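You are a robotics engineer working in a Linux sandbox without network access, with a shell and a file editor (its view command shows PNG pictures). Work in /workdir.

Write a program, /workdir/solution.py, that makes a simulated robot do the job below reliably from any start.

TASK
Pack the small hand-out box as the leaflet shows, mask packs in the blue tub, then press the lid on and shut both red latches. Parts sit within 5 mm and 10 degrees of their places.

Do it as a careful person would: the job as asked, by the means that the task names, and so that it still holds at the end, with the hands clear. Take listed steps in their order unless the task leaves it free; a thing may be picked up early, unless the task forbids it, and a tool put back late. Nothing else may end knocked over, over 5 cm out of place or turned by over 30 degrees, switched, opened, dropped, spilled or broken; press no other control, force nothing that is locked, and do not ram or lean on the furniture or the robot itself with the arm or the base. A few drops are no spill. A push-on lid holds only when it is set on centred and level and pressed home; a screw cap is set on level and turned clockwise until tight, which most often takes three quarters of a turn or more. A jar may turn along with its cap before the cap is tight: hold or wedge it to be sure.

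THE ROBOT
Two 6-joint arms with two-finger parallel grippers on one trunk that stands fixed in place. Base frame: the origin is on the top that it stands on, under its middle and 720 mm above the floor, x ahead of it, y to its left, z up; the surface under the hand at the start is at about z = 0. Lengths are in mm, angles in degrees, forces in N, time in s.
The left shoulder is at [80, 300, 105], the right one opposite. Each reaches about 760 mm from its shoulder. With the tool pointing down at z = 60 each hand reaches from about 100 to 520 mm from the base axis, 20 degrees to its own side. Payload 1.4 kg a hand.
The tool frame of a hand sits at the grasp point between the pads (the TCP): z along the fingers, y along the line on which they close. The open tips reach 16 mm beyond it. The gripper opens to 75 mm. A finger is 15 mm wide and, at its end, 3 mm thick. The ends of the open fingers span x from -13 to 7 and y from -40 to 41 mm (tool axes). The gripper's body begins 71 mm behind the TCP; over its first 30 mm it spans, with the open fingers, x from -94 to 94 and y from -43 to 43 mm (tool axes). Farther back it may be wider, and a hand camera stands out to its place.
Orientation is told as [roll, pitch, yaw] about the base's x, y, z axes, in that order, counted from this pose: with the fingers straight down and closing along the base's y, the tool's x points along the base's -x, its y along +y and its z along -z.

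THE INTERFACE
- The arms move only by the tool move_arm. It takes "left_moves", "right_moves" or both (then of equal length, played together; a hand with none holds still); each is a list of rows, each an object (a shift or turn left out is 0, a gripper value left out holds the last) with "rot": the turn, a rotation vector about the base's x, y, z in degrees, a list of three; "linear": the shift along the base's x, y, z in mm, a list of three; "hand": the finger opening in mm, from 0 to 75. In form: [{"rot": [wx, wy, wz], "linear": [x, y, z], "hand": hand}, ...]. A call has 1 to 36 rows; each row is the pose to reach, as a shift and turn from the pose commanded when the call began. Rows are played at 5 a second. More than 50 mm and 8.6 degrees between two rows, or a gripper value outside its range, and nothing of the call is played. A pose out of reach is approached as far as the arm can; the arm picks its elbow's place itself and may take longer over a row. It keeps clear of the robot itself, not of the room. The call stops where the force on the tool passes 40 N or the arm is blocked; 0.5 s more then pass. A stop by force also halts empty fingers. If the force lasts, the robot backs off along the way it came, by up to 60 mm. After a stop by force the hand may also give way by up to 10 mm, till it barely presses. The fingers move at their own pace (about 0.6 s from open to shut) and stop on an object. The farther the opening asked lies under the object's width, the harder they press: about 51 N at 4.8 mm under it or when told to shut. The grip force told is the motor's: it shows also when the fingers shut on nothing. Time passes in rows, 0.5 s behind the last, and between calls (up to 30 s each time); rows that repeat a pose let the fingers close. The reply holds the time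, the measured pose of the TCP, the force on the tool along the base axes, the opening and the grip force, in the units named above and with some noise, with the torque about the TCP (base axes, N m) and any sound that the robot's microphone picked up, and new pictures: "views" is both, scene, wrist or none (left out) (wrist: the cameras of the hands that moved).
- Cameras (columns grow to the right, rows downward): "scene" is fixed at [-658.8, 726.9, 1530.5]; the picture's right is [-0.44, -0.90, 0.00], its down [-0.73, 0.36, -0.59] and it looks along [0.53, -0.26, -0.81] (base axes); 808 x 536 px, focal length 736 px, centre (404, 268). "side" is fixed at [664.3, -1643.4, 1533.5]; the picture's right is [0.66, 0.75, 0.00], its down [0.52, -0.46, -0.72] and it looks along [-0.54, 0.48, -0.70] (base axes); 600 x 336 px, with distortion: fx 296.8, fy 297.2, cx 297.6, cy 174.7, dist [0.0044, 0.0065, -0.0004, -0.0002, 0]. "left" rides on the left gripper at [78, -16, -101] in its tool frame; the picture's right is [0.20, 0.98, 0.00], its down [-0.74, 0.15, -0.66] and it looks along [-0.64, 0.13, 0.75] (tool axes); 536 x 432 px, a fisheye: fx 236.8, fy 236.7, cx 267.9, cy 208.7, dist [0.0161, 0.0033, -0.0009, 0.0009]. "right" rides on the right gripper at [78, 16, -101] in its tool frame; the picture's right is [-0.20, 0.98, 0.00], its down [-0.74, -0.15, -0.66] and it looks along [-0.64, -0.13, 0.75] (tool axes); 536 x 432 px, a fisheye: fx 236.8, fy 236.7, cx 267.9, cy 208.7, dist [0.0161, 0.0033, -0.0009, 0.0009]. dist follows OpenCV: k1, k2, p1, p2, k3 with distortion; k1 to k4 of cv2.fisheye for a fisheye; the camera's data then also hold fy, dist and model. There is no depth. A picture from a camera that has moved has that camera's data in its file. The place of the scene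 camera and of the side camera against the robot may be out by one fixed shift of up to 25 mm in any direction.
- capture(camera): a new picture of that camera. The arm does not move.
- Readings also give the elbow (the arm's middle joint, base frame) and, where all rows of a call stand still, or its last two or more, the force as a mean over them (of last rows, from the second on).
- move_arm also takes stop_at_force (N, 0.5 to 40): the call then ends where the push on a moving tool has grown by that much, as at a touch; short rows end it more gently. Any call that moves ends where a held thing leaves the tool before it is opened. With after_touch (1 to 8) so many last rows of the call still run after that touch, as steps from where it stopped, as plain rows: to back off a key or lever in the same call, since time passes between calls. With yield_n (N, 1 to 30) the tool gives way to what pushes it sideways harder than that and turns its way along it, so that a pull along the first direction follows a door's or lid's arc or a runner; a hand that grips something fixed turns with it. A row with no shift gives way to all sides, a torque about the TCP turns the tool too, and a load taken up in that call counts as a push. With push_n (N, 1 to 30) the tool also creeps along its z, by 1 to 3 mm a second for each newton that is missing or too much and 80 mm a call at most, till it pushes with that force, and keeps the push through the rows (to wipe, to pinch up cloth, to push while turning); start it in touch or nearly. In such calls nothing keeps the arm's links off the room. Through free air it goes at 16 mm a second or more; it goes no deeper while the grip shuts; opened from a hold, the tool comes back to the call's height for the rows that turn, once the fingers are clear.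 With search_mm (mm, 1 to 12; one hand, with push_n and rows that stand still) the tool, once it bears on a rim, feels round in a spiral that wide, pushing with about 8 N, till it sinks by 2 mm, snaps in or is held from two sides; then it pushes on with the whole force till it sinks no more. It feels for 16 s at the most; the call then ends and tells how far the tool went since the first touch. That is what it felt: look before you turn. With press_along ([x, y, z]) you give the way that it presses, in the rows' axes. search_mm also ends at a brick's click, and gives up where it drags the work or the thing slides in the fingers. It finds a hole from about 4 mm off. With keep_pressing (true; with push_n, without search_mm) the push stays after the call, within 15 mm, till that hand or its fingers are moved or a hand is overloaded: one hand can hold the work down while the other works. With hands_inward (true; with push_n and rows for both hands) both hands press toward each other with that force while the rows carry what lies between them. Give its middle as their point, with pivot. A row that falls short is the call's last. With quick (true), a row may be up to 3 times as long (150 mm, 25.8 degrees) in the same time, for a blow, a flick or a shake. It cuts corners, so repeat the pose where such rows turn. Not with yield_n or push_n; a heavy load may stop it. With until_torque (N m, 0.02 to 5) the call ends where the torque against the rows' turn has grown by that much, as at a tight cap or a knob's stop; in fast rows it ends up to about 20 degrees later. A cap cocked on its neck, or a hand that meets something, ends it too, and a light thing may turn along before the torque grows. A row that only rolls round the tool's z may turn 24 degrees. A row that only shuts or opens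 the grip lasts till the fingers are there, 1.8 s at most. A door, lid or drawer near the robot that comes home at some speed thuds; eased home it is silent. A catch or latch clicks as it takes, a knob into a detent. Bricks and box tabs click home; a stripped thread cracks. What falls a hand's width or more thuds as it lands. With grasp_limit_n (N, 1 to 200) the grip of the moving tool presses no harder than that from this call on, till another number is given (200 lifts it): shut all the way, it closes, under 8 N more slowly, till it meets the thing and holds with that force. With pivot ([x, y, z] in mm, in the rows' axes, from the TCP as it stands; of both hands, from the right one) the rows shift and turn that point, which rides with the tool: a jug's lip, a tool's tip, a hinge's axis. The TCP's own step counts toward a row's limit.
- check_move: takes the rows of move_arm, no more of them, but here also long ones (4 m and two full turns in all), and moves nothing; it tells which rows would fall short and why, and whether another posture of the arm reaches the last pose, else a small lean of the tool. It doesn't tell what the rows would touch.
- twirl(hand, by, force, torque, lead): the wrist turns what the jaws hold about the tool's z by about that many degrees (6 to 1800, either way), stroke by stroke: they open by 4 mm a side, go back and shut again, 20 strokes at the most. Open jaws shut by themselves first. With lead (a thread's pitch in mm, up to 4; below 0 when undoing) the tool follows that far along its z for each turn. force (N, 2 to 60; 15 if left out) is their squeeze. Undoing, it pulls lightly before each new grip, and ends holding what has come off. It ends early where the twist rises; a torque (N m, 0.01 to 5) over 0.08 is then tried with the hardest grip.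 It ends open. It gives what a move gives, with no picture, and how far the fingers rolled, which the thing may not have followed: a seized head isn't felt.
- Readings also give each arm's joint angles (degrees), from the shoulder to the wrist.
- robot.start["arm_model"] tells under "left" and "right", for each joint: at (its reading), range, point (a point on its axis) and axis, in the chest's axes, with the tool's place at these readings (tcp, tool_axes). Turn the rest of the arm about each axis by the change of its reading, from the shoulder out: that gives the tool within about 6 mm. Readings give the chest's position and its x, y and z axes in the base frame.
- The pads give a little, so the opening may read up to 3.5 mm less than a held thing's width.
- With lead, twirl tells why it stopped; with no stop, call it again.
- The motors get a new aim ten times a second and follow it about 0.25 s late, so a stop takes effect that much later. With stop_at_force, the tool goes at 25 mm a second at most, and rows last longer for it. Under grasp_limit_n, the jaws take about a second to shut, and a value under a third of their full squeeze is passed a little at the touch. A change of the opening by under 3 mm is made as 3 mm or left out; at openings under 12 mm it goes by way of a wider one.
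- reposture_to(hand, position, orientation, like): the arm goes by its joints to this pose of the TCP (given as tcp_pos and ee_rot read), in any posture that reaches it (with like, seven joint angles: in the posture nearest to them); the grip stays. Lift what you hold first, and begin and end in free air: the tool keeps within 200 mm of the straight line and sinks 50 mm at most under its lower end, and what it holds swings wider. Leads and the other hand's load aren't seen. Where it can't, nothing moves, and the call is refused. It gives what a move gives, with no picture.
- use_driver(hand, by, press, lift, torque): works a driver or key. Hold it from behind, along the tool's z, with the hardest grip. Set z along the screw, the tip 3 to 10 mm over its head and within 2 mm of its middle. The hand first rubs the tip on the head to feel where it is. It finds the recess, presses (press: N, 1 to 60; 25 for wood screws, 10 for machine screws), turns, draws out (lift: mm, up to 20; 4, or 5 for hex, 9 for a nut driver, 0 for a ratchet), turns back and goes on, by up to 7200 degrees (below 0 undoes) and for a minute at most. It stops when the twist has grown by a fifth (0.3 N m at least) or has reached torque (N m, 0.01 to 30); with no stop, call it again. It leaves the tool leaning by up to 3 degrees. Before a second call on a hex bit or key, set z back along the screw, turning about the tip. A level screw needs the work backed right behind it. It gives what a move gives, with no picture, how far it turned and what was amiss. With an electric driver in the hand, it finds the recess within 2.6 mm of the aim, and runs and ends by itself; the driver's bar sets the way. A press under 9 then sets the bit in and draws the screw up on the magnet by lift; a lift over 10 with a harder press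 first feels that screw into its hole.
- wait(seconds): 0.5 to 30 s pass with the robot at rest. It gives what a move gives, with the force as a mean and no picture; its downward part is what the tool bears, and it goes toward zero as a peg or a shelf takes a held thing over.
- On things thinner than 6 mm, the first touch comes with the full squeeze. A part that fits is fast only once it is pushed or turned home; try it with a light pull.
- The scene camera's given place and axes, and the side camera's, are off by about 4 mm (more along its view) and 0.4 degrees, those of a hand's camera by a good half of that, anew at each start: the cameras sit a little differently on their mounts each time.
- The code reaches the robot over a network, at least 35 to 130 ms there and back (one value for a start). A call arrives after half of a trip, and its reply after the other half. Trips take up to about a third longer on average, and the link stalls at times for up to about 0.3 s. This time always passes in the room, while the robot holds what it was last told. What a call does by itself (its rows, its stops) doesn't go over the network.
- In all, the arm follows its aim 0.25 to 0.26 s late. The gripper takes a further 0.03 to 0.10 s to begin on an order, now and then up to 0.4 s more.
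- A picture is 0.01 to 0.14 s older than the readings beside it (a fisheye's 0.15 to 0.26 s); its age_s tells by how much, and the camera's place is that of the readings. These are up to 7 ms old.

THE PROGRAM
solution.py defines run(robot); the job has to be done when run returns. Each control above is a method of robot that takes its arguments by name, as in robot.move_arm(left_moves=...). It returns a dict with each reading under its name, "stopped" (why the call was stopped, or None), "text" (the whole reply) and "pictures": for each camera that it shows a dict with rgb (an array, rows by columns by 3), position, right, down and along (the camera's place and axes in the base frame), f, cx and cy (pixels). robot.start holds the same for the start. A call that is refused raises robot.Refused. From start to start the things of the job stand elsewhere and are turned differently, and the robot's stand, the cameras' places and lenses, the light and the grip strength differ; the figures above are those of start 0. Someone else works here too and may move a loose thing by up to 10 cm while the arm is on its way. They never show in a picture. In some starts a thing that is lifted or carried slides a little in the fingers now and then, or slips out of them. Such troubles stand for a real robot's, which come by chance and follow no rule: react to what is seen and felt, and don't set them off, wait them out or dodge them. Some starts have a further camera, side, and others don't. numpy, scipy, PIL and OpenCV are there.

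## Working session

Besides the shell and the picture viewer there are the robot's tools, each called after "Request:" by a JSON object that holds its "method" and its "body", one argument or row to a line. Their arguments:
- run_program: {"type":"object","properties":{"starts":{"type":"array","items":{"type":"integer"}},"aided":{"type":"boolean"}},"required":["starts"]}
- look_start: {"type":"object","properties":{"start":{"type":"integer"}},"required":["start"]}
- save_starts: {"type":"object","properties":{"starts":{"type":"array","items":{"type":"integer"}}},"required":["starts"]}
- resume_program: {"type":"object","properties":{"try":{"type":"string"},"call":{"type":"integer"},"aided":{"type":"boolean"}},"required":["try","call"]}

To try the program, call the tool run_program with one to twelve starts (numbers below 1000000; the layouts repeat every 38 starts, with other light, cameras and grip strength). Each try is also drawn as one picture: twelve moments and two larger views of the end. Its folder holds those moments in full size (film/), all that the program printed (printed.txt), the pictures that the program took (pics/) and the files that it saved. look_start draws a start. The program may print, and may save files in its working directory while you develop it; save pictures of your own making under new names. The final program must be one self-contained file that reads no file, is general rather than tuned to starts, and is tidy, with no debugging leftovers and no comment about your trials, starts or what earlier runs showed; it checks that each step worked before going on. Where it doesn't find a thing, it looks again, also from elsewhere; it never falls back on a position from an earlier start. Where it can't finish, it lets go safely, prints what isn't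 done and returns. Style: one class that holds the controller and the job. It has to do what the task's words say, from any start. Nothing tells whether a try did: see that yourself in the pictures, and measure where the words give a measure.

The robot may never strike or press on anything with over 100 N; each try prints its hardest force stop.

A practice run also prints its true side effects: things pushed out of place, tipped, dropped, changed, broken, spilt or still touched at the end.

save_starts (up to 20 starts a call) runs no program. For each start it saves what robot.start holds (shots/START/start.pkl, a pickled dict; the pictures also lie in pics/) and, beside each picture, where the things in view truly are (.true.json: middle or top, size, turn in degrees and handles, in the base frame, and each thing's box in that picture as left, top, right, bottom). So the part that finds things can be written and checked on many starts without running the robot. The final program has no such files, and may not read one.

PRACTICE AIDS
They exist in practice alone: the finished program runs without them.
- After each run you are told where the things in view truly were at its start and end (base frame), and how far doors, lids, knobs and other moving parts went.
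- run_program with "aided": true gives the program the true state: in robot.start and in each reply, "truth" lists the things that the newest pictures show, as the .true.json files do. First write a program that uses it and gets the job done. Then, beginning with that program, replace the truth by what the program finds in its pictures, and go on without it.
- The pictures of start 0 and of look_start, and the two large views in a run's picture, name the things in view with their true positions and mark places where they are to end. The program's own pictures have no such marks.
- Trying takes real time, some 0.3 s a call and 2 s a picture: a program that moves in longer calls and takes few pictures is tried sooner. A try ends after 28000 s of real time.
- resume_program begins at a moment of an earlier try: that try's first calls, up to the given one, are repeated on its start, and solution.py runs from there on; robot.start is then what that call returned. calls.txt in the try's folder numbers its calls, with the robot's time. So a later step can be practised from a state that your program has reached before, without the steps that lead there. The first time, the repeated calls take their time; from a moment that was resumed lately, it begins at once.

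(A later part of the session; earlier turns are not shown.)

Request:
{"method": "run_program", "body": {
  "starts": [167,168,169,170,171,172,173,174,175,176]
}}

```text
start 167: the program ran to its end; ended at 918 s after 315 calls; force stops 0; side effects: none; picture: runs/048_start167/film.png
truly, at the start (base frame, mm): hand-out box middle [297.0, 171.0, 38.0], turned -94.0 degrees; mask tub middle [585.0, 365.0, 22.0], turned 94.0 degrees; face mask pack middle [205.0, 659.0, 28.0], turned 15.0 degrees; pocket wipes pack middle [218.0, -106.0, 28.0], turned -140.0 degrees; pocket gel bottle middle [147.0, -239.0, 33.0], turned 61.0 degrees; face mask pack middle [349.0, 447.0, 28.0], turned -8.0 degrees; pocket wipes pack middle [488.0, -2.0, 28.0], turned -127.0 degrees; pocket gel bottle middle [571.0, 165.0, 33.0], turned 147.0 degrees; face mask pack middle [232.0, 402.0, 28.0], turned -44.0 degrees; pocket wipes pack middle [331.0, -163.0, 28.0], turned 8.0 degrees; pocket gel bottle middle [491.0, 138.0, 33.0], turned 81.0 degrees; face mask pack middle [380.0, 391.0, 28.0], turned -8.0 degrees; pocket wipes pack middle [227.0, -357.0, 28.0], turned 174.0 degrees; pocket gel bottle middle [326.0, -97.0, 33.0], turned -84.0 degrees; face mask pack middle [255.0, 573.0, 28.0], turned 121.0 degrees; pocket wipes pack middle [344.0, -337.0, 28.0], turned 32.0 degrees
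truly, at the end (base frame, mm): hand-out box middle [297.0, 173.0, 38.0], turned -95.0 degrees; mask tub middle [302.0, 253.0, 26.0], turned 84.0 degrees; face mask pack middle [234.0, 261.0, 36.0], turned -96.0 degrees; pocket wipes pack middle [260.0, 144.0, 32.0], turned -95.0 degrees; pocket gel bottle middle [357.0, 63.0, 37.0], turned 164.0 degrees; face mask pack middle [302.0, 252.0, 36.0], turned -96.0 degrees; pocket wipes pack middle [328.0, 138.0, 32.0], turned -95.0 degrees; pocket gel bottle middle [322.0, 67.0, 37.0], turned 54.0 degrees; face mask pack middle [369.0, 246.0, 36.0], turned -96.0 degrees; pocket wipes pack middle [293.0, 138.0, 32.0], turned 86.0 degrees; pocket gel bottle middle [254.0, 73.0, 37.0], turned 4.0 degrees; face mask pack middle [335.0, 248.0, 36.0], turned -96.0 degrees; pocket wipes pack middle [362.0, 136.0, 32.0], turned -95.0 degrees; pocket gel bottle middle [221.0, 77.0, 37.0], turned -43.0 degrees; face mask pack middle [267.0, 257.0, 36.0], turned -96.0 degrees; pocket wipes pack middle [226.0, 143.0, 32.0], turned 85.0 degrees
The box is packed and shut.

start 168: the program ran to its end; ended at 911 s after 303 calls; force stops 0; side effects: none; picture: runs/048_start168/film.png
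truly, at the start (base frame, mm): hand-out box middle [316.0, 125.0, 38.0], turned -104.0 degrees; mask tub middle [569.0, 137.0, 22.0], turned 178.0 degrees; face mask pack middle [358.0, 344.0, 28.0], turned -3.0 degrees; pocket wipes pack middle [453.0, -180.0, 28.0], turned -70.0 degrees; pocket gel bottle middle [535.0, -34.0, 33.0], turned -101.0 degrees; face mask pack middle [408.0, 469.0, 28.0], turned 69.0 degrees; pocket wipes pack middle [343.0, -185.0, 28.0], turned 15.0 degrees; pocket gel bottle middle [520.0, -224.0, 33.0], turned 117.0 degrees; face mask pack middle [139.0, 416.0, 28.0], turned -48.0 degrees; pocket wipes pack middle [498.0, -97.0, 28.0], turned -3.0 degrees; pocket gel bottle middle [536.0, -366.0, 33.0], turned -76.0 degrees; face mask pack middle [378.0, 623.0, 28.0], turned 30.0 degrees; pocket wipes pack middle [432.0, -295.0, 28.0], turned -20.0 degrees; pocket gel bottle middle [164.0, -116.0, 33.0], turned 70.0 degrees; face mask pack middle [267.0, 443.0, 28.0], turned 28.0 degrees; pocket wipes pack middle [265.0, -337.0, 28.0], turned -54.0 degrees
truly, at the end (base frame, mm): hand-out box middle [314.0, 125.0, 38.0], turned -105.0 degrees; mask tub middle [333.0, 203.0, 26.0], turned -105.0 degrees; face mask pack middle [267.0, 221.0, 36.0], turned -105.0 degrees; pocket wipes pack middle [370.0, 74.0, 32.0], turned 75.0 degrees; pocket gel bottle middle [223.0, 44.0, 37.0], turned -56.0 degrees; face mask pack middle [332.0, 201.0, 36.0], turned -105.0 degrees; pocket wipes pack middle [271.0, 100.0, 32.0], turned 75.0 degrees; pocket gel bottle middle [288.0, 25.0, 37.0], turned -158.0 degrees; face mask pack middle [365.0, 194.0, 36.0], turned 75.0 degrees; pocket wipes pack middle [338.0, 83.0, 32.0], turned 75.0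 degrees; pocket gel bottle middle [353.0, 8.0, 37.0], turned 66.0 degrees; face mask pack middle [398.0, 184.0, 36.0], turned -105.0 degrees; pocket wipes pack middle [239.0, 108.0, 32.0], turned 75.0 degrees; pocket gel bottle middle [255.0, 36.0, 37.0], turned 41.0 degrees; face mask pack middle [300.0, 211.0, 36.0], turned -105.0 degrees; pocket wipes pack middle [304.0, 91.0, 32.0], turned 75.0 degrees
The box is packed and shut.

start 169: the program ran to its end; ended at 899 s after 303 calls; force stops 0; side effects: none; picture: runs/048_start169/film.png
truly, at the start (base frame, mm): hand-out box middle [334.0, -9.0, 38.0], turned -99.0 degrees; mask tub middle [602.0, 55.0, 22.0], turned -121.0 degrees; face mask pack middle [357.0, 246.0, 28.0], turned 108.0 degrees; pocket wipes pack middle [237.0, -522.0, 28.0], turned -164.0 degrees; pocket gel bottle middle [543.0, -77.0, 33.0], turned 162.0 degrees; face mask pack middle [190.0, 219.0, 28.0], turned -6.0 degrees; pocket wipes pack middle [410.0, -298.0, 28.0], turned 32.0 degrees; pocket gel bottle middle [520.0, -199.0, 33.0], turned -159.0 degrees; face mask pack middle [340.0, 386.0, 28.0], turned 170.0 degrees; pocket wipes pack middle [514.0, -384.0, 28.0], turned -118.0 degrees; pocket gel bottle middle [377.0, -222.0, 33.0], turned 22.0 degrees; face mask pack middle [367.0, 475.0, 28.0], turned -108.0 degrees; pocket wipes pack middle [301.0, -413.0, 28.0], turned -177.0 degrees; pocket gel bottle middle [246.0, -310.0, 33.0], turned 151.0 degrees; face mask pack middle [205.0, 487.0, 28.0], turned 148.0 degrees; pocket wipes pack middle [443.0, -510.0, 28.0], turned 85.0 degrees
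truly, at the end (base frame, mm): hand-out box middle [333.0, -8.0, 38.0], turned -100.0 degrees; mask tub middle [344.0, 72.0, 26.0], turned 81.0 degrees; face mask pack middle [377.0, 67.0, 36.0], turned 81.0 degrees; pocket wipes pack middle [360.0, -45.0, 32.0], turned -100.0 degrees; pocket gel bottle middle [383.0, -121.0, 37.0], turned 143.0 degrees; face mask pack middle [411.0, 60.0, 36.0], turned -99.0 degrees; pocket wipes pack middle [326.0, -39.0, 32.0], turned 80.0 degrees; pocket gel bottle middle [315.0, -109.0, 37.0], turned -75.0 degrees; face mask pack middle [310.0, 75.0, 36.0], turned 81.0 degrees; pocket wipes pack middle [394.0, -51.0, 32.0], turned -100.0 degrees; pocket gel bottle middle [247.0, -99.0, 37.0], turned 87.0 degrees; face mask pack middle [343.0, 70.0, 36.0], turned 81.0 degrees; pocket wipes pack middle [293.0, -34.0, 32.0], turned -100.0 degrees; pocket gel bottle middle [281.0, -103.0, 37.0], turned -94.0 degrees; face mask pack middle [276.0, 83.0, 36.0], turned 81.0 degrees; pocket wipes pack middle [260.0, -28.0, 32.0], turned -101.0 degrees
The box is packed and shut.

start 170: the program ran to its end; ended at 907 s after 310 calls; force stops 0; side effects: none; picture: runs/048_start170/film.png
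truly, at the start (base frame, mm): hand-out box middle [280.0, -106.0, 38.0], turned 178.0 degrees; mask tub middle [642.0, -19.0, 22.0], turned 173.0 degrees; face mask pack middle [351.0, 76.0, 28.0], turned 20.0 degrees; pocket wipes pack middle [385.0, -373.0, 28.0], turned 169.0 degrees; pocket gel bottle middle [307.0, -284.0, 33.0], turned -13.0 degrees; face mask pack middle [277.0, 199.0, 28.0], turned 5.0 degrees; pocket wipes pack middle [126.0, -485.0, 28.0], turned -131.0 degrees; pocket gel bottle middle [509.0, -292.0, 33.0], turned -56.0 degrees; face mask pack middle [338.0, 243.0, 28.0], turned 0.0 degrees; pocket wipes pack middle [513.0, -180.0, 28.0], turned 79.0 degrees; pocket gel bottle middle [538.0, -499.0, 33.0], turned -89.0 degrees; face mask pack middle [343.0, 292.0, 28.0], turned -3.0 degrees; pocket wipes pack middle [221.0, -342.0, 28.0], turned -94.0 degrees; pocket gel bottle middle [518.0, -618.0, 33.0], turned -114.0 degrees; face mask pack middle [208.0, 311.0, 28.0], turned -173.0 degrees; pocket wipes pack middle [420.0, -613.0, 28.0], turned 54.0 degrees
truly, at the end (base frame, mm): hand-out box middle [278.0, -103.0, 38.0], turned 177.0 degrees; mask tub middle [361.0, -106.0, 26.0], turned 178.0 degrees; face mask pack middle [360.0, -140.0, 36.0], turned -1.0 degrees; pocket wipes pack middle [245.0, -137.0, 32.0], turned 178.0 degrees; pocket gel bottle middle [176.0, -65.0, 37.0], turned 78.0 degrees; face mask pack middle [364.0, -72.0, 36.0], turned -2.0 degrees; pocket wipes pack middle [246.0, -103.0, 32.0], turned -2.0 degrees; pocket gel bottle middle [176.0, -99.0, 37.0], turned 35.0 degrees; face mask pack middle [363.0, -37.0, 36.0], turned -2.0 degrees; pocket wipes pack middle [242.0, -171.0, 32.0], turned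 -2.0 degrees; pocket gel bottle middle [174.0, -133.0, 37.0], turned 12.0 degrees; face mask pack middle [362.0, -106.0, 36.0], turned -2.0 degrees; pocket wipes pack middle [248.0, -69.0, 32.0], turned -2.0 degrees; pocket gel bottle middle [172.0, -167.0, 37.0], turned 8.0 degrees; face mask pack middle [360.0, -175.0, 36.0], turned -2.0 degrees; pocket wipes pack middle [249.0, -34.0, 32.0], turned 178.0 degrees
The box is packed and shut.

start 171: the program ran to its end; ended at 955 s after 320 calls; force stops 0; side effects: none; picture: runs/048_start171/film.png
truly, at the start (base frame, mm): hand-out box middle [264.0, 137.0, 38.0], turned -95.0 degrees; mask tub middle [565.0, 207.0, 22.0], turned 86.0 degrees; face mask pack middle [105.0, 438.0, 28.0], turned -69.0 degrees; pocket wipes pack middle [390.0, -119.0, 28.0], turned 109.0 degrees; pocket gel bottle middle [465.0, -14.0, 33.0], turned -8.0 degrees; face mask pack middle [326.0, 356.0, 28.0], turned 14.0 degrees; pocket wipes pack middle [260.0, -161.0, 28.0], turned -93.0 degrees; pocket gel bottle middle [433.0, 115.0, 33.0], turned 16.0 degrees; face mask pack middle [328.0, 425.0, 28.0], turned 25.0 degrees; pocket wipes pack middle [378.0, -267.0, 28.0], turned 106.0 degrees; pocket gel bottle middle [458.0, -221.0, 33.0], turned -42.0 degrees; face mask pack middle [401.0, 690.0, 28.0], turned -1.0 degrees; pocket wipes pack middle [322.0, -423.0, 28.0], turned -143.0 degrees; pocket gel bottle middle [449.0, -373.0, 33.0], turned 87.0 degrees; face mask pack middle [316.0, 542.0, 28.0], turned 40.0 degrees; pocket wipes pack middle [200.0, -321.0, 28.0], turned 115.0 degrees
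truly, at the end (base frame, mm): hand-out box middle [261.0, 139.0, 38.0], turned -95.0 degrees; mask tub middle [265.0, 219.0, 26.0], turned -96.0 degrees; face mask pack middle [333.0, 213.0, 36.0], turned 84.0 degrees; pocket wipes pack middle [326.0, 98.0, 32.0], turned 85.0 degrees; pocket gel bottle middle [183.0, 42.0, 37.0], turned 47.0 degrees; face mask pack middle [265.0, 217.0, 36.0], turned -96.0 degrees; pocket wipes pack middle [224.0, 108.0, 32.0], turned -96.0 degrees; pocket gel bottle middle [217.0, 40.0, 37.0], turned -46.0 degrees; face mask pack middle [299.0, 215.0, 36.0], turned -96.0 degrees; pocket wipes pack middle [291.0, 101.0, 32.0], turned -95.0 degrees; pocket gel bottle middle [285.0, 34.0, 37.0], turned 29.0 degrees; face mask pack middle [198.0, 227.0, 36.0], turned -95.0 degrees; pocket wipes pack middle [190.0, 113.0, 32.0], turned -96.0 degrees; pocket gel bottle middle [251.0, 37.0, 37.0], turned -171.0 degrees; face mask pack middle [231.0, 222.0, 36.0], turned -96.0 degrees; pocket wipes pack middle [257.0, 104.0, 32.0], turned -95.0 degrees
Setback: the tub is not where it was
The box is packed and shut.

start 172: the program ran to its end; ended at 851 s after 290 calls; force stops 0; side effects: none; picture: runs/048_start172/film.png
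truly, at the start (base frame, mm): hand-out box middle [316.0, 189.0, 38.0], turned -98.0 degrees; mask tub middle [587.0, 245.0, 22.0], turned 155.0 degrees; face mask pack middle [223.0, 619.0, 28.0], turned -14.0 degrees; pocket wipes pack middle [226.0, -133.0, 28.0], turned 118.0 degrees; pocket gel bottle middle [371.0, -48.0, 33.0], turned 118.0 degrees; face mask pack middle [316.0, 430.0, 28.0], turned 4.0 degrees; pocket wipes pack middle [555.0, -9.0, 28.0], turned -94.0 degrees; pocket gel bottle middle [547.0, -274.0, 33.0], turned -159.0 degrees; face mask pack middle [240.0, 513.0, 28.0], turned -28.0 degrees; pocket wipes pack middle [523.0, -177.0, 28.0], turned 94.0 degrees; pocket gel bottle middle [399.0, -156.0, 33.0], turned 0.0 degrees; face mask pack middle [387.0, 544.0, 28.0], turned 63.0 degrees; pocket wipes pack middle [468.0, -333.0, 28.0], turned -69.0 degrees; pocket gel bottle middle [443.0, -90.0, 33.0], turned 124.0 degrees; face mask pack middle [328.0, 686.0, 28.0], turned 5.0 degrees; pocket wipes pack middle [248.0, -304.0, 28.0], turned 98.0 degrees
truly, at the end (base frame, mm): hand-out box middle [314.0, 187.0, 38.0], turned -98.0 degrees; mask tub middle [324.0, 266.0, 26.0], turned -97.0 degrees; face mask pack middle [358.0, 263.0, 36.0], turned 83.0 degrees; pocket wipes pack middle [276.0, 160.0, 32.0], turned 82.0 degrees; face mask pack middle [289.0, 272.0, 36.0], turned 83.0 degrees; pocket wipes pack middle [377.0, 144.0, 32.0], turned -97.0 degrees; face mask pack middle [324.0, 268.0, 36.0], turned 83.0 degrees; pocket wipes pack middle [344.0, 149.0, 32.0], turned 82.0 degrees; face mask pack middle [256.0, 277.0, 36.0], turned 83.0 degrees; pocket wipes pack middle [242.0, 165.0, 32.0], turned 83.0 degrees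; face mask pack middle [392.0, 259.0, 36.0], turned 82.0 degrees; pocket wipes pack middle [308.0, 153.0, 32.0], turned -98.0 degrees; pocket gel bottle middle [232.0, 94.0, 37.0], turned -125.0 degrees; hand-out box lid middle [314.0, 187.0, 88.0], turned 82.0 degrees; left red latch middle [335.0, 344.0, 75.0], turned to 0.0 degrees (shut 0.0, open 100.0); right red latch middle [293.0, 30.0, 75.0], turned to -0.0 degrees (shut 0.0, open 100.0)
truly, parts that move: left red latch turns from 0 (shut) to 100 (open) degrees: 0 at the start, 0 to 0 on the way, 0 at the end; right red latch turns from 0 (shut) to 100 (open) degrees: -0 at the start, -0 to -0 on the way, -0 at the end
The box is packed and shut.

start 173: the program ran to its end; ended at 2412 s after 399 calls; force stops 0; side effects: none; picture: runs/048_start173/film.png
truly, at the start (base frame, mm): hand-out box middle [340.0, 200.0, 38.0], turned -90.0 degrees; mask tub middle [586.0, 233.0, 22.0], turned 53.0 degrees; face mask pack middle [318.0, 402.0, 28.0], turned -6.0 degrees; pocket wipes pack middle [307.0, -314.0, 28.0], turned -15.0 degrees; pocket gel bottle middle [316.0, -174.0, 33.0], turned 138.0 degrees; face mask pack middle [306.0, 767.0, 28.0], turned -56.0 degrees; pocket wipes pack middle [316.0, -90.0, 28.0], turned -116.0 degrees; pocket gel bottle middle [378.0, -185.0, 33.0], turned -37.0 degrees; face mask pack middle [245.0, 542.0, 28.0], turned -7.0 degrees; pocket wipes pack middle [495.0, -162.0, 28.0], turned 70.0 degrees; pocket gel bottle middle [442.0, -77.0, 33.0], turned -179.0 degrees; face mask pack middle [384.0, 513.0, 28.0], turned -33.0 degrees; pocket wipes pack middle [182.0, -206.0, 28.0], turned 160.0 degrees; pocket gel bottle middle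 [402.0, 3.0, 33.0], turned -111.0 degrees; face mask pack middle [359.0, 653.0, 28.0], turned -143.0 degrees; pocket wipes pack middle [172.0, -45.0, 28.0], turned -86.0 degrees
truly, at the end (base frame, mm): hand-out box middle [340.0, 200.0, 38.0], turned -90.0 degrees; mask tub middle [341.0, 281.0, 26.0], turned 89.0 degrees; face mask pack middle [318.0, 402.0, 28.0], turned -6.0 degrees; pocket wipes pack middle [307.0, -314.0, 28.0], turned -15.0 degrees; pocket gel bottle middle [316.0, -174.0, 33.0], turned 138.0 degrees; face mask pack middle [306.0, 767.0, 28.0], turned -56.0 degrees; pocket wipes pack middle [316.0, -90.0, 28.0], turned -116.0 degrees; pocket gel bottle middle [378.0, -185.0, 33.0], turned -37.0 degrees; face mask pack middle [245.0, 542.0, 28.0], turned -7.0 degrees; pocket wipes pack middle [495.0, -162.0, 28.0], turned 70.0 degrees; pocket gel bottle middle [442.0, -77.0, 33.0], turned -179.0 degrees; face mask pack middle [384.0, 513.0, 28.0], turned -33.0 degrees; pocket wipes pack middle [182.0, -206.0, 28.0], turned 160.0 degrees; pocket gel bottle middle [402.0, 3.0, 33.0], turned -111.0 degrees; face mask pack middle [359.0, 653.0, 28.0], turned -143.0 degrees; pocket wipes pack middle [172.0, -45.0, 28.0], turned -86.0 degrees
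Setback: a tub slipped out of the fingers
Setback: not found: tub
Setback: not found: tub
Setback: not found: tub
Setback: not found: tub
Setback: not found: tub
Setback: not found: tub
Setback: not found: tub
Setback: not found: tub
Setback: out of time
Setback: out of time
Setback: out of time
Setback: out of time
Setback: out of time
Setback: out of time
Setback: out of time
Not done: tub, mask, mask, mask, mask, mask, wipes, wipes, wipes, wipes, wipes, bottle, bottle, bottle, bottle, bottle, lid, latch, latch

start 174: the program ran to its end; ended at 999 s after 347 calls; force stops 0; side effects: none; picture: runs/048_start174/film.png
truly, at the start (base frame, mm): hand-out box middle [247.0, -26.0, 38.0], turned 4.0 degrees; mask tub middle [618.0, 46.0, 22.0], turned -68.0 degrees; face mask pack middle [285.0, 261.0, 28.0], turned -25.0 degrees; pocket wipes pack middle [261.0, -225.0, 28.0], turned -81.0 degrees; pocket gel bottle middle [536.0, -152.0, 33.0], turned 143.0 degrees; face mask pack middle [290.0, 164.0, 28.0], turned 7.0 degrees; pocket wipes pack middle [414.0, -171.0, 28.0], turned 0.0 degrees; pocket gel bottle middle [499.0, -253.0, 33.0], turned 112.0 degrees; face mask pack middle [261.0, 341.0, 28.0], turned -11.0 degrees; pocket wipes pack middle [259.0, -520.0, 28.0], turned 177.0 degrees; pocket gel bottle middle [462.0, -94.0, 33.0], turned 29.0 degrees; face mask pack middle [349.0, 402.0, 28.0], turned 10.0 degrees; pocket wipes pack middle [428.0, -324.0, 28.0], turned 173.0 degrees; pocket gel bottle middle [381.0, -556.0, 33.0], turned 125.0 degrees; face mask pack middle [285.0, 522.0, 28.0], turned 131.0 degrees; pocket wipes pack middle [299.0, -394.0, 28.0], turned -16.0 degrees
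truly, at the end (base frame, mm): hand-out box middle [245.0, -34.0, 38.0], turned 2.0 degrees; mask tub middle [166.0, -36.0, 26.0], turned -177.0 degrees; face mask pack middle [166.0, -1.0, 36.0], turned 3.0 degrees; pocket wipes pack middle [274.0, 35.0, 32.0], turned -178.0 degrees; pocket gel bottle middle [351.0, -97.0, 37.0], turned 146.0 degrees; face mask pack middle [162.0, 33.0, 36.0], turned 3.0 degrees; pocket wipes pack middle [280.0, -100.0, 32.0], turned 2.0 degrees; pocket gel bottle middle [346.0, 5.0, 37.0], turned 102.0 degrees; face mask pack middle [168.0, -69.0, 36.0], turned 3.0 degrees; pocket wipes pack middle [275.0, 1.0, 32.0], turned -177.0 degrees; pocket gel bottle middle [346.0, 39.0, 37.0], turned 7.0 degrees; face mask pack middle [167.0, -36.0, 36.0], turned 3.0 degrees; pocket wipes pack middle [277.0, -33.0, 32.0], turned -178.0 degrees; pocket gel bottle middle [347.0, -30.0, 37.0], turned 173.0 degrees; face mask pack middle [171.0, -103.0, 36.0], turned 3.0 degrees; pocket wipes pack middle [279.0, -67.0, 32.0], turned 3.0 degrees
The box is packed and shut.

start 175: the program ran to its end; ended at 1073 s after 359 calls; force stops 0; side effects: none; picture: runs/048_start175/film.png
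truly, at the start (base frame, mm): hand-out box middle [296.0, 217.0, 38.0], turned -90.0 degrees; mask tub middle [607.0, 243.0, 22.0], turned -148.0 degrees; face mask pack middle [404.0, 492.0, 28.0], turned -113.0 degrees; pocket wipes pack middle [526.0, -296.0, 28.0], turned -82.0 degrees; pocket gel bottle middle [471.0, 116.0, 33.0], turned 172.0 degrees; face mask pack middle [178.0, 456.0, 28.0], turned 22.0 degrees; pocket wipes pack middle [367.0, -89.0, 28.0], turned -18.0 degrees; pocket gel bottle middle [420.0, -154.0, 33.0], turned -110.0 degrees; face mask pack middle [218.0, 612.0, 28.0], turned -94.0 degrees; pocket wipes pack middle [434.0, -362.0, 28.0], turned -13.0 degrees; pocket gel bottle middle [256.0, -143.0, 33.0], turned -36.0 degrees; face mask pack middle [309.0, 464.0, 28.0], turned 31.0 degrees; pocket wipes pack middle [146.0, -195.0, 28.0], turned 72.0 degrees; pocket gel bottle middle [350.0, 12.0, 33.0], turned 114.0 degrees; face mask pack middle [338.0, 724.0, 28.0], turned 53.0 degrees; pocket wipes pack middle [361.0, -291.0, 28.0], turned -16.0 degrees
truly, at the end (base frame, mm): hand-out box middle [295.0, 222.0, 38.0], turned -89.0 degrees; mask tub middle [294.0, 304.0, 26.0], turned -90.0 degrees; face mask pack middle [362.0, 304.0, 36.0], turned 91.0 degrees; pocket wipes pack middle [330.0, 191.0, 32.0], turned 90.0 degrees; face mask pack middle [293.0, 302.0, 36.0], turned -90.0 degrees; pocket wipes pack middle [262.0, 190.0, 32.0], turned -89.0 degrees; pocket gel bottle middle [364.0, 120.0, 37.0], turned -48.0 degrees; face mask pack middle [259.0, 304.0, 36.0], turned 91.0 degrees; pocket wipes pack middle [229.0, 186.0, 32.0], turned 90.0 degrees; pocket gel bottle middle [330.0, 121.0, 37.0], turned 30.0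 degrees; face mask pack middle [327.0, 305.0, 36.0], turned -90.0 degrees; pocket wipes pack middle [296.0, 191.0, 32.0], turned 90.0 degrees; pocket gel bottle middle [262.0, 120.0, 37.0], turned 68.0 degrees; face mask pack middle [225.0, 304.0, 36.0], turned -89.0 degrees; pocket wipes pack middle [365.0, 192.0, 32.0], turned 91.0 degrees; pocket gel bottle middle [297.0, 120.0, 37.0], turned 151.0 degrees
Setback: a wipes slipped out of the fingers
The box is packed and shut.

start 176: the program ran to its end; ended at 1049 s after 354 calls; force stops 0; side effects: none; picture: runs/048_start176/film.png
truly, at the start (base frame, mm): hand-out box middle [277.0, 54.0, 38.0], turned -9.0 degrees; mask tub middle [602.0, 156.0, 22.0], turned -168.0 degrees; face mask pack middle [256.0, 272.0, 28.0], turned 169.0 degrees; pocket wipes pack middle [520.0, -31.0, 28.0], turned -30.0 degrees; pocket gel bottle middle [221.0, -119.0, 33.0], turned -69.0 degrees; face mask pack middle [330.0, 593.0, 28.0], turned -41.0 degrees; pocket wipes pack middle [499.0, -356.0, 28.0], turned 2.0 degrees; pocket gel bottle middle [449.0, -214.0, 33.0], turned -154.0 degrees; face mask pack middle [273.0, 358.0, 28.0], turned 25.0 degrees; pocket wipes pack middle [423.0, -461.0, 28.0], turned 165.0 degrees; pocket gel bottle middle [526.0, -221.0, 33.0], turned -14.0 degrees; face mask pack middle [167.0, 466.0, 28.0], turned -81.0 degrees; pocket wipes pack middle [322.0, -256.0, 28.0], turned 154.0 degrees; pocket gel bottle middle [245.0, -180.0, 33.0], turned -37.0 degrees; face mask pack middle [312.0, 500.0, 28.0], turned 36.0 degrees; pocket wipes pack middle [367.0, -337.0, 28.0], turned -170.0 degrees
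truly, at the end (base frame, mm): hand-out box middle [278.0, 51.0, 38.0], turned -11.0 degrees; mask tub middle [200.0, 64.0, 26.0], turned -10.0 degrees; face mask pack middle [201.0, 65.0, 36.0], turned 170.0 degrees; pocket wipes pack middle [316.0, 78.0, 32.0], turned -10.0 degrees; pocket gel bottle middle [375.0, -1.0, 37.0], turned -125.0 degrees; face mask pack middle [189.0, -2.0, 36.0], turned -10.0 degrees; pocket wipes pack middle [299.0, -22.0, 32.0], turned -11.0 degrees; pocket gel bottle middle [380.0, 33.0, 37.0], turned -87.0 degrees; face mask pack middle [207.0, 98.0, 36.0], turned -10.0 degrees; pocket wipes pack middle [311.0, 45.0, 32.0], turned 170.0 degrees; pocket gel bottle middle [387.0, 66.0, 37.0], turned 49.0 degrees; face mask pack middle [211.0, 132.0, 36.0], turned 169.0 degrees; pocket wipes pack middle [322.0, 112.0, 32.0], turned -10.0 degrees; pocket gel bottle middle [369.0, -35.0, 37.0], turned 12.0 degrees; face mask pack middle [195.0, 31.0, 36.0], turned -10.0 degrees; pocket wipes pack middle [305.0, 11.0, 32.0], turned 170.0 degrees
Setback: a wipes slipped out of the fingers
The box is packed and shut.
```

```bash
cd /workdir/dev; head -70 ../runs/048_start173/notes.txt | cut -c1-230
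```

```text
19 66 survey 950 ('box', [341.0, 200.0], -90) ('tub', [587.0, 234.0], 54) ('lid', [633.0, 586.0], 60) ('mask', [384.0, 515.0], 147) ('mask', [245.0, 543.0], 173) ('mask', [318.0, 403.0], 174) ('mask', [360.0, 655.0], 37) ('mask', 
19 66 ==== tub left 5.7 lean 0 at [ 54. -72.  37.] [586.9 233.8] -> [-79.  -0.   4.] 
21 92 look [-0.4 -0.1 -0.2 -0.  -0.2 -0. ] bo0.63/154 tu0.94/106 
22 96 look [-0.1 -0.1 -0.2 -0.  -0.1  0. ] bo0.80/235 
22 96    over [-11.3   2.6  -4.6   0.3   2.8  -0.3]
23 99    line [-8.6  0.8  3.   0.3  2.  -0.4]
24 101    line [-3.7  0.4  2.3  0.   0.9  0.1]
25 103    line [-0.3 -0.5 -2.7 -0.1  0.1  0.2]
26 105    at [ 0.9 -0.4  0.1 -0.1  0.   0.2]
27 107 grip 2.5 24.7
27 107    slant 0 0
28 TEXT ['heard: thud']
28 111 stop stopped in row 19 (left hand): the held thing left the tool; the commanded pose is no [ 0.3  0.8  2.2  0.2  0.1 -0.2] [1.4, -0.8, 1.6]
29 113 SLIPPED tub [269.8 225.9 137. ] {'heard', 'thud'}
29 113 SETBACK a tub slipped out of the fingers 
30 116 look [-0.1  0.1 -0.  -0.  -0.1 -0. ] bo0.93/236 
32 126 look [ 0.1 -0.   0.1 -0.   0.   0. ] bo0.91/146 
32 126 spot tub [(0.73, 0.09, 37478), (0.73, 0.15, 32366), (0.72, 0.35, 14792), (0.72, 0.37, 14291)] none
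34 138 look [ 0.1 -0.1 -0.1  0.1  0.   0. ] li0.88/168 
34 138 spot tub [(0.74, 0.45, 24564), (0.74, 0.44, 24001), (0.74, 0.51, 24053), (0.73, 0.15, 146315)] [341.8 287.7  43.6]
35 146 look [ 0.  -0.1 -0.   0.   0.   0. ] bo0.83/253 li0.78/156 
36 151 look [-0.3 -0.   0.  -0.  -0.1  0. ] bo0.94/165 li0.90/217 
38 159 look [-0.1  0.2  0.1 -0.1 -0.1  0. ] bo0.79/179 
38 159 spot close tub 3 [(0.67, 0.12, 19388547), (0.64, 0.13, 4633896), (0.64, 0.11, 2629867), (0.62, 0.08, 532270)]
39 167 look [-0.  -0.1 -0.   0.  -0.  -0. ] bo0.92/247 
39 167 spot tub [(0.67, 0.29, 28389), (0.67, 0.56, 28229), (0.66, 0.35, 29254), (0.64, 0.43, 29225)] [343.  281.1  41.1]
40 176 look [ 0.1  0.1 -0.  -0.   0.  -0. ] bo0.80/330 
41 180 look [-0.  -0.1  0.   0.  -0.   0. ] bo0.96/237 
42 186 look [-0.2  0.2 -0.1 -0.1 -0.1 -0. ] bo0.80/242 
42 186 spot close tub 3 [(0.67, 0.08, 1435654), (0.67, 0.18, 52074), (0.66, 0.21, 3382763), (0.62, 0.14, 1265440)]
44 198 look [ 0. -0.  0.  0. -0. -0.] bo0.98/254 
44 198 spot tub [(0.65, 0.62, 23210), (0.6, 0.39, 22589), (0.59, 0.27, 22633), (0.59, 0.09, 109130)] [341.5 280.2  41.4]
45 210 look [ 0.   0.2 -0.  -0.  -0.  -0. ] bo0.81/334 
46 214 look [-0.  -0.1 -0.   0.  -0.   0. ] bo0.95/228 
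47 220 look [-0.2  0.2 -0.1 -0.1 -0.1  0. ] bo0.79/242 
47 220 spot close tub 3 [(0.68, 0.06, 4244065), (0.68, 0.11, 53007), (0.66, 0.1, 2506307), (0.63, 0.21, 1391404)]
48 230 look [ 0.1 -0.1  0.   0.   0.   0. ] bo0.93/231 li0.88/161 
48 230 spot tub [(0.66, 0.37, 30466), (0.62, 0.27, 30891), (0.62, 0.1, 275701), (0.6, 0.27, 30888)] none
49 239 look [-0.1 -0.   0.   0.  -0.   0. ] bo0.91/149 
49 239 spot tub [(0.63, 0.51, 23975), (0.62, 0.53, 24234), (0.57, 0.76, 23180), (0.57, 0.37, 23694)] [340.7 279.7  31.6]
50 249 look [ 0. -0. -0.  0. -0.  0.] bo0.94/327 li0.82/179 bo0.60/23 
51 254 look [-0. -0. -0. -0. -0.  0.] bo0.77/255 
52 258 look [-0.   0.  -0.1 -0.  -0.   0. ] bo0.74/247 li0.82/218 ma0.96/105 
52 258 spot close tub 3 [(0.69, 0.12, 5739964), (0.68, 0.11, 13161599), (0.67, 0.2, 50005), (0.6, 0.24, 50111)]
53 267 look [-0.  -0.   0.2  0.   0.   0. ] bo0.99/178 
53 267 spot tub [(0.71, 0.44, 19374), (0.7, 0.46, 19265), (0.66, 0.44, 19365), (0.66, 0.43, 19394)] none
56 281 look [ 0.  -0.1  0.   0.   0.   0. ] bo0.91/185 
56 281 spot tub [(0.73, 0.55, 16629), (0.73, 0.35, 16742), (0.72, 0.63, 16683), (0.72, 0.62, 16746)] [344.3 277.1  47.3]
58 294 look [ 0.   0.2 -0.1 -0.1 -0.  -0. ] bo0.81/338 
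59 299 look [-0.1 -0.1  0.   0.  -0.1  0. ] bo0.97/239 
60 305 look [-0.   0.1 -0.  -0.1  0.  -0. ] bo0.75/259 
60 305 spot close tub 3 [(0.67, 0.08, 2260359), (0.66, 0.27, 55569), (0.62, 0.11, 1847995), (0.61, 0.14, 885143)]
62 317 look [-0.2  0.  -0.1 -0.  -0.1 -0. ] li0.94/189 
62 317 spot tub [(0.67, 0.67, 11311), (0.63, 0.52, 10939), (0.63, 0.68, 11210), (0.57, 0.95, 10838)] [340.9 280.6  28. ]
63 328 look [ 0.2 -0.1  0.   0.   0.1  0. ] bo0.94/327 li0.82/179 
64 333 look [-0.  -0.1  0.   0.   0.  -0. ] bo0.76/256 
65 337 look [ 0.   0.1  0.  -0.   0.  -0. ] bo0.69/206 li0.79/204 ma0.99/101 
65 337 spot close tub 3 [(0.69, 0.14, 2204590), (0.67, 0.07, 1144121), (0.66, 0.15, 3037772), (0.59, 0.16, 720636)]
67 350 look [ 0.  -0.  -0.1  0.  -0.  -0. ] wi0.58/33 
67 350 spot tub [(0.64, 0.5, 8455), (0.64, 0.46, 8537), (0.62, 0.58, 7947), (0.56, 0.54, 7382)] [342.8 281.   41.9]
69 363 look [ 0.   0.1 -0.  -0.  -0.  -0. ] bo0.81/334 
70 368 look [-0.  -0.1 -0.   0.  -0.   0. ] bo0.96/241 
71 374 look [-0.3  0.2 -0.1 -0.1 -0.1  0. ] bo0.79/242 
71 374 spot close tub 3 [(0.68, 0.09, 1346717), (0.67, 0.26, 53678), (0.65, 0.06, 3211838), (0.62, 0.14, 10632891)]
73 389 look [ 0.  0. -0.  0. -0. -0.]  
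73 389 spot tub [(0.66, 0.31, 7683), (0.63, 0.55, 7628), (0.57, 0.42, 7537), (0.54, 0.42, 7602)] [341.8 283.   44.2]
75 403 look [ 0.   0.2 -0.  -0.1 -0.  -0. ] bo0.80/336 
76 409 look [-0.1 -0.  -0.1  0.  -0.  -0. ] bo0.88/181 li0.91/233 
77 413 look [ 0.2 -0.1 -0.1  0.   0.1  0. ] bo0.82/189 
77 413 spot close tub 3 [(0.71, 0.18, 3886893), (0.69, 0.1, 1447216), (0.68, 0.22, 64285), (0.67, 0.28, 7749537)]
```

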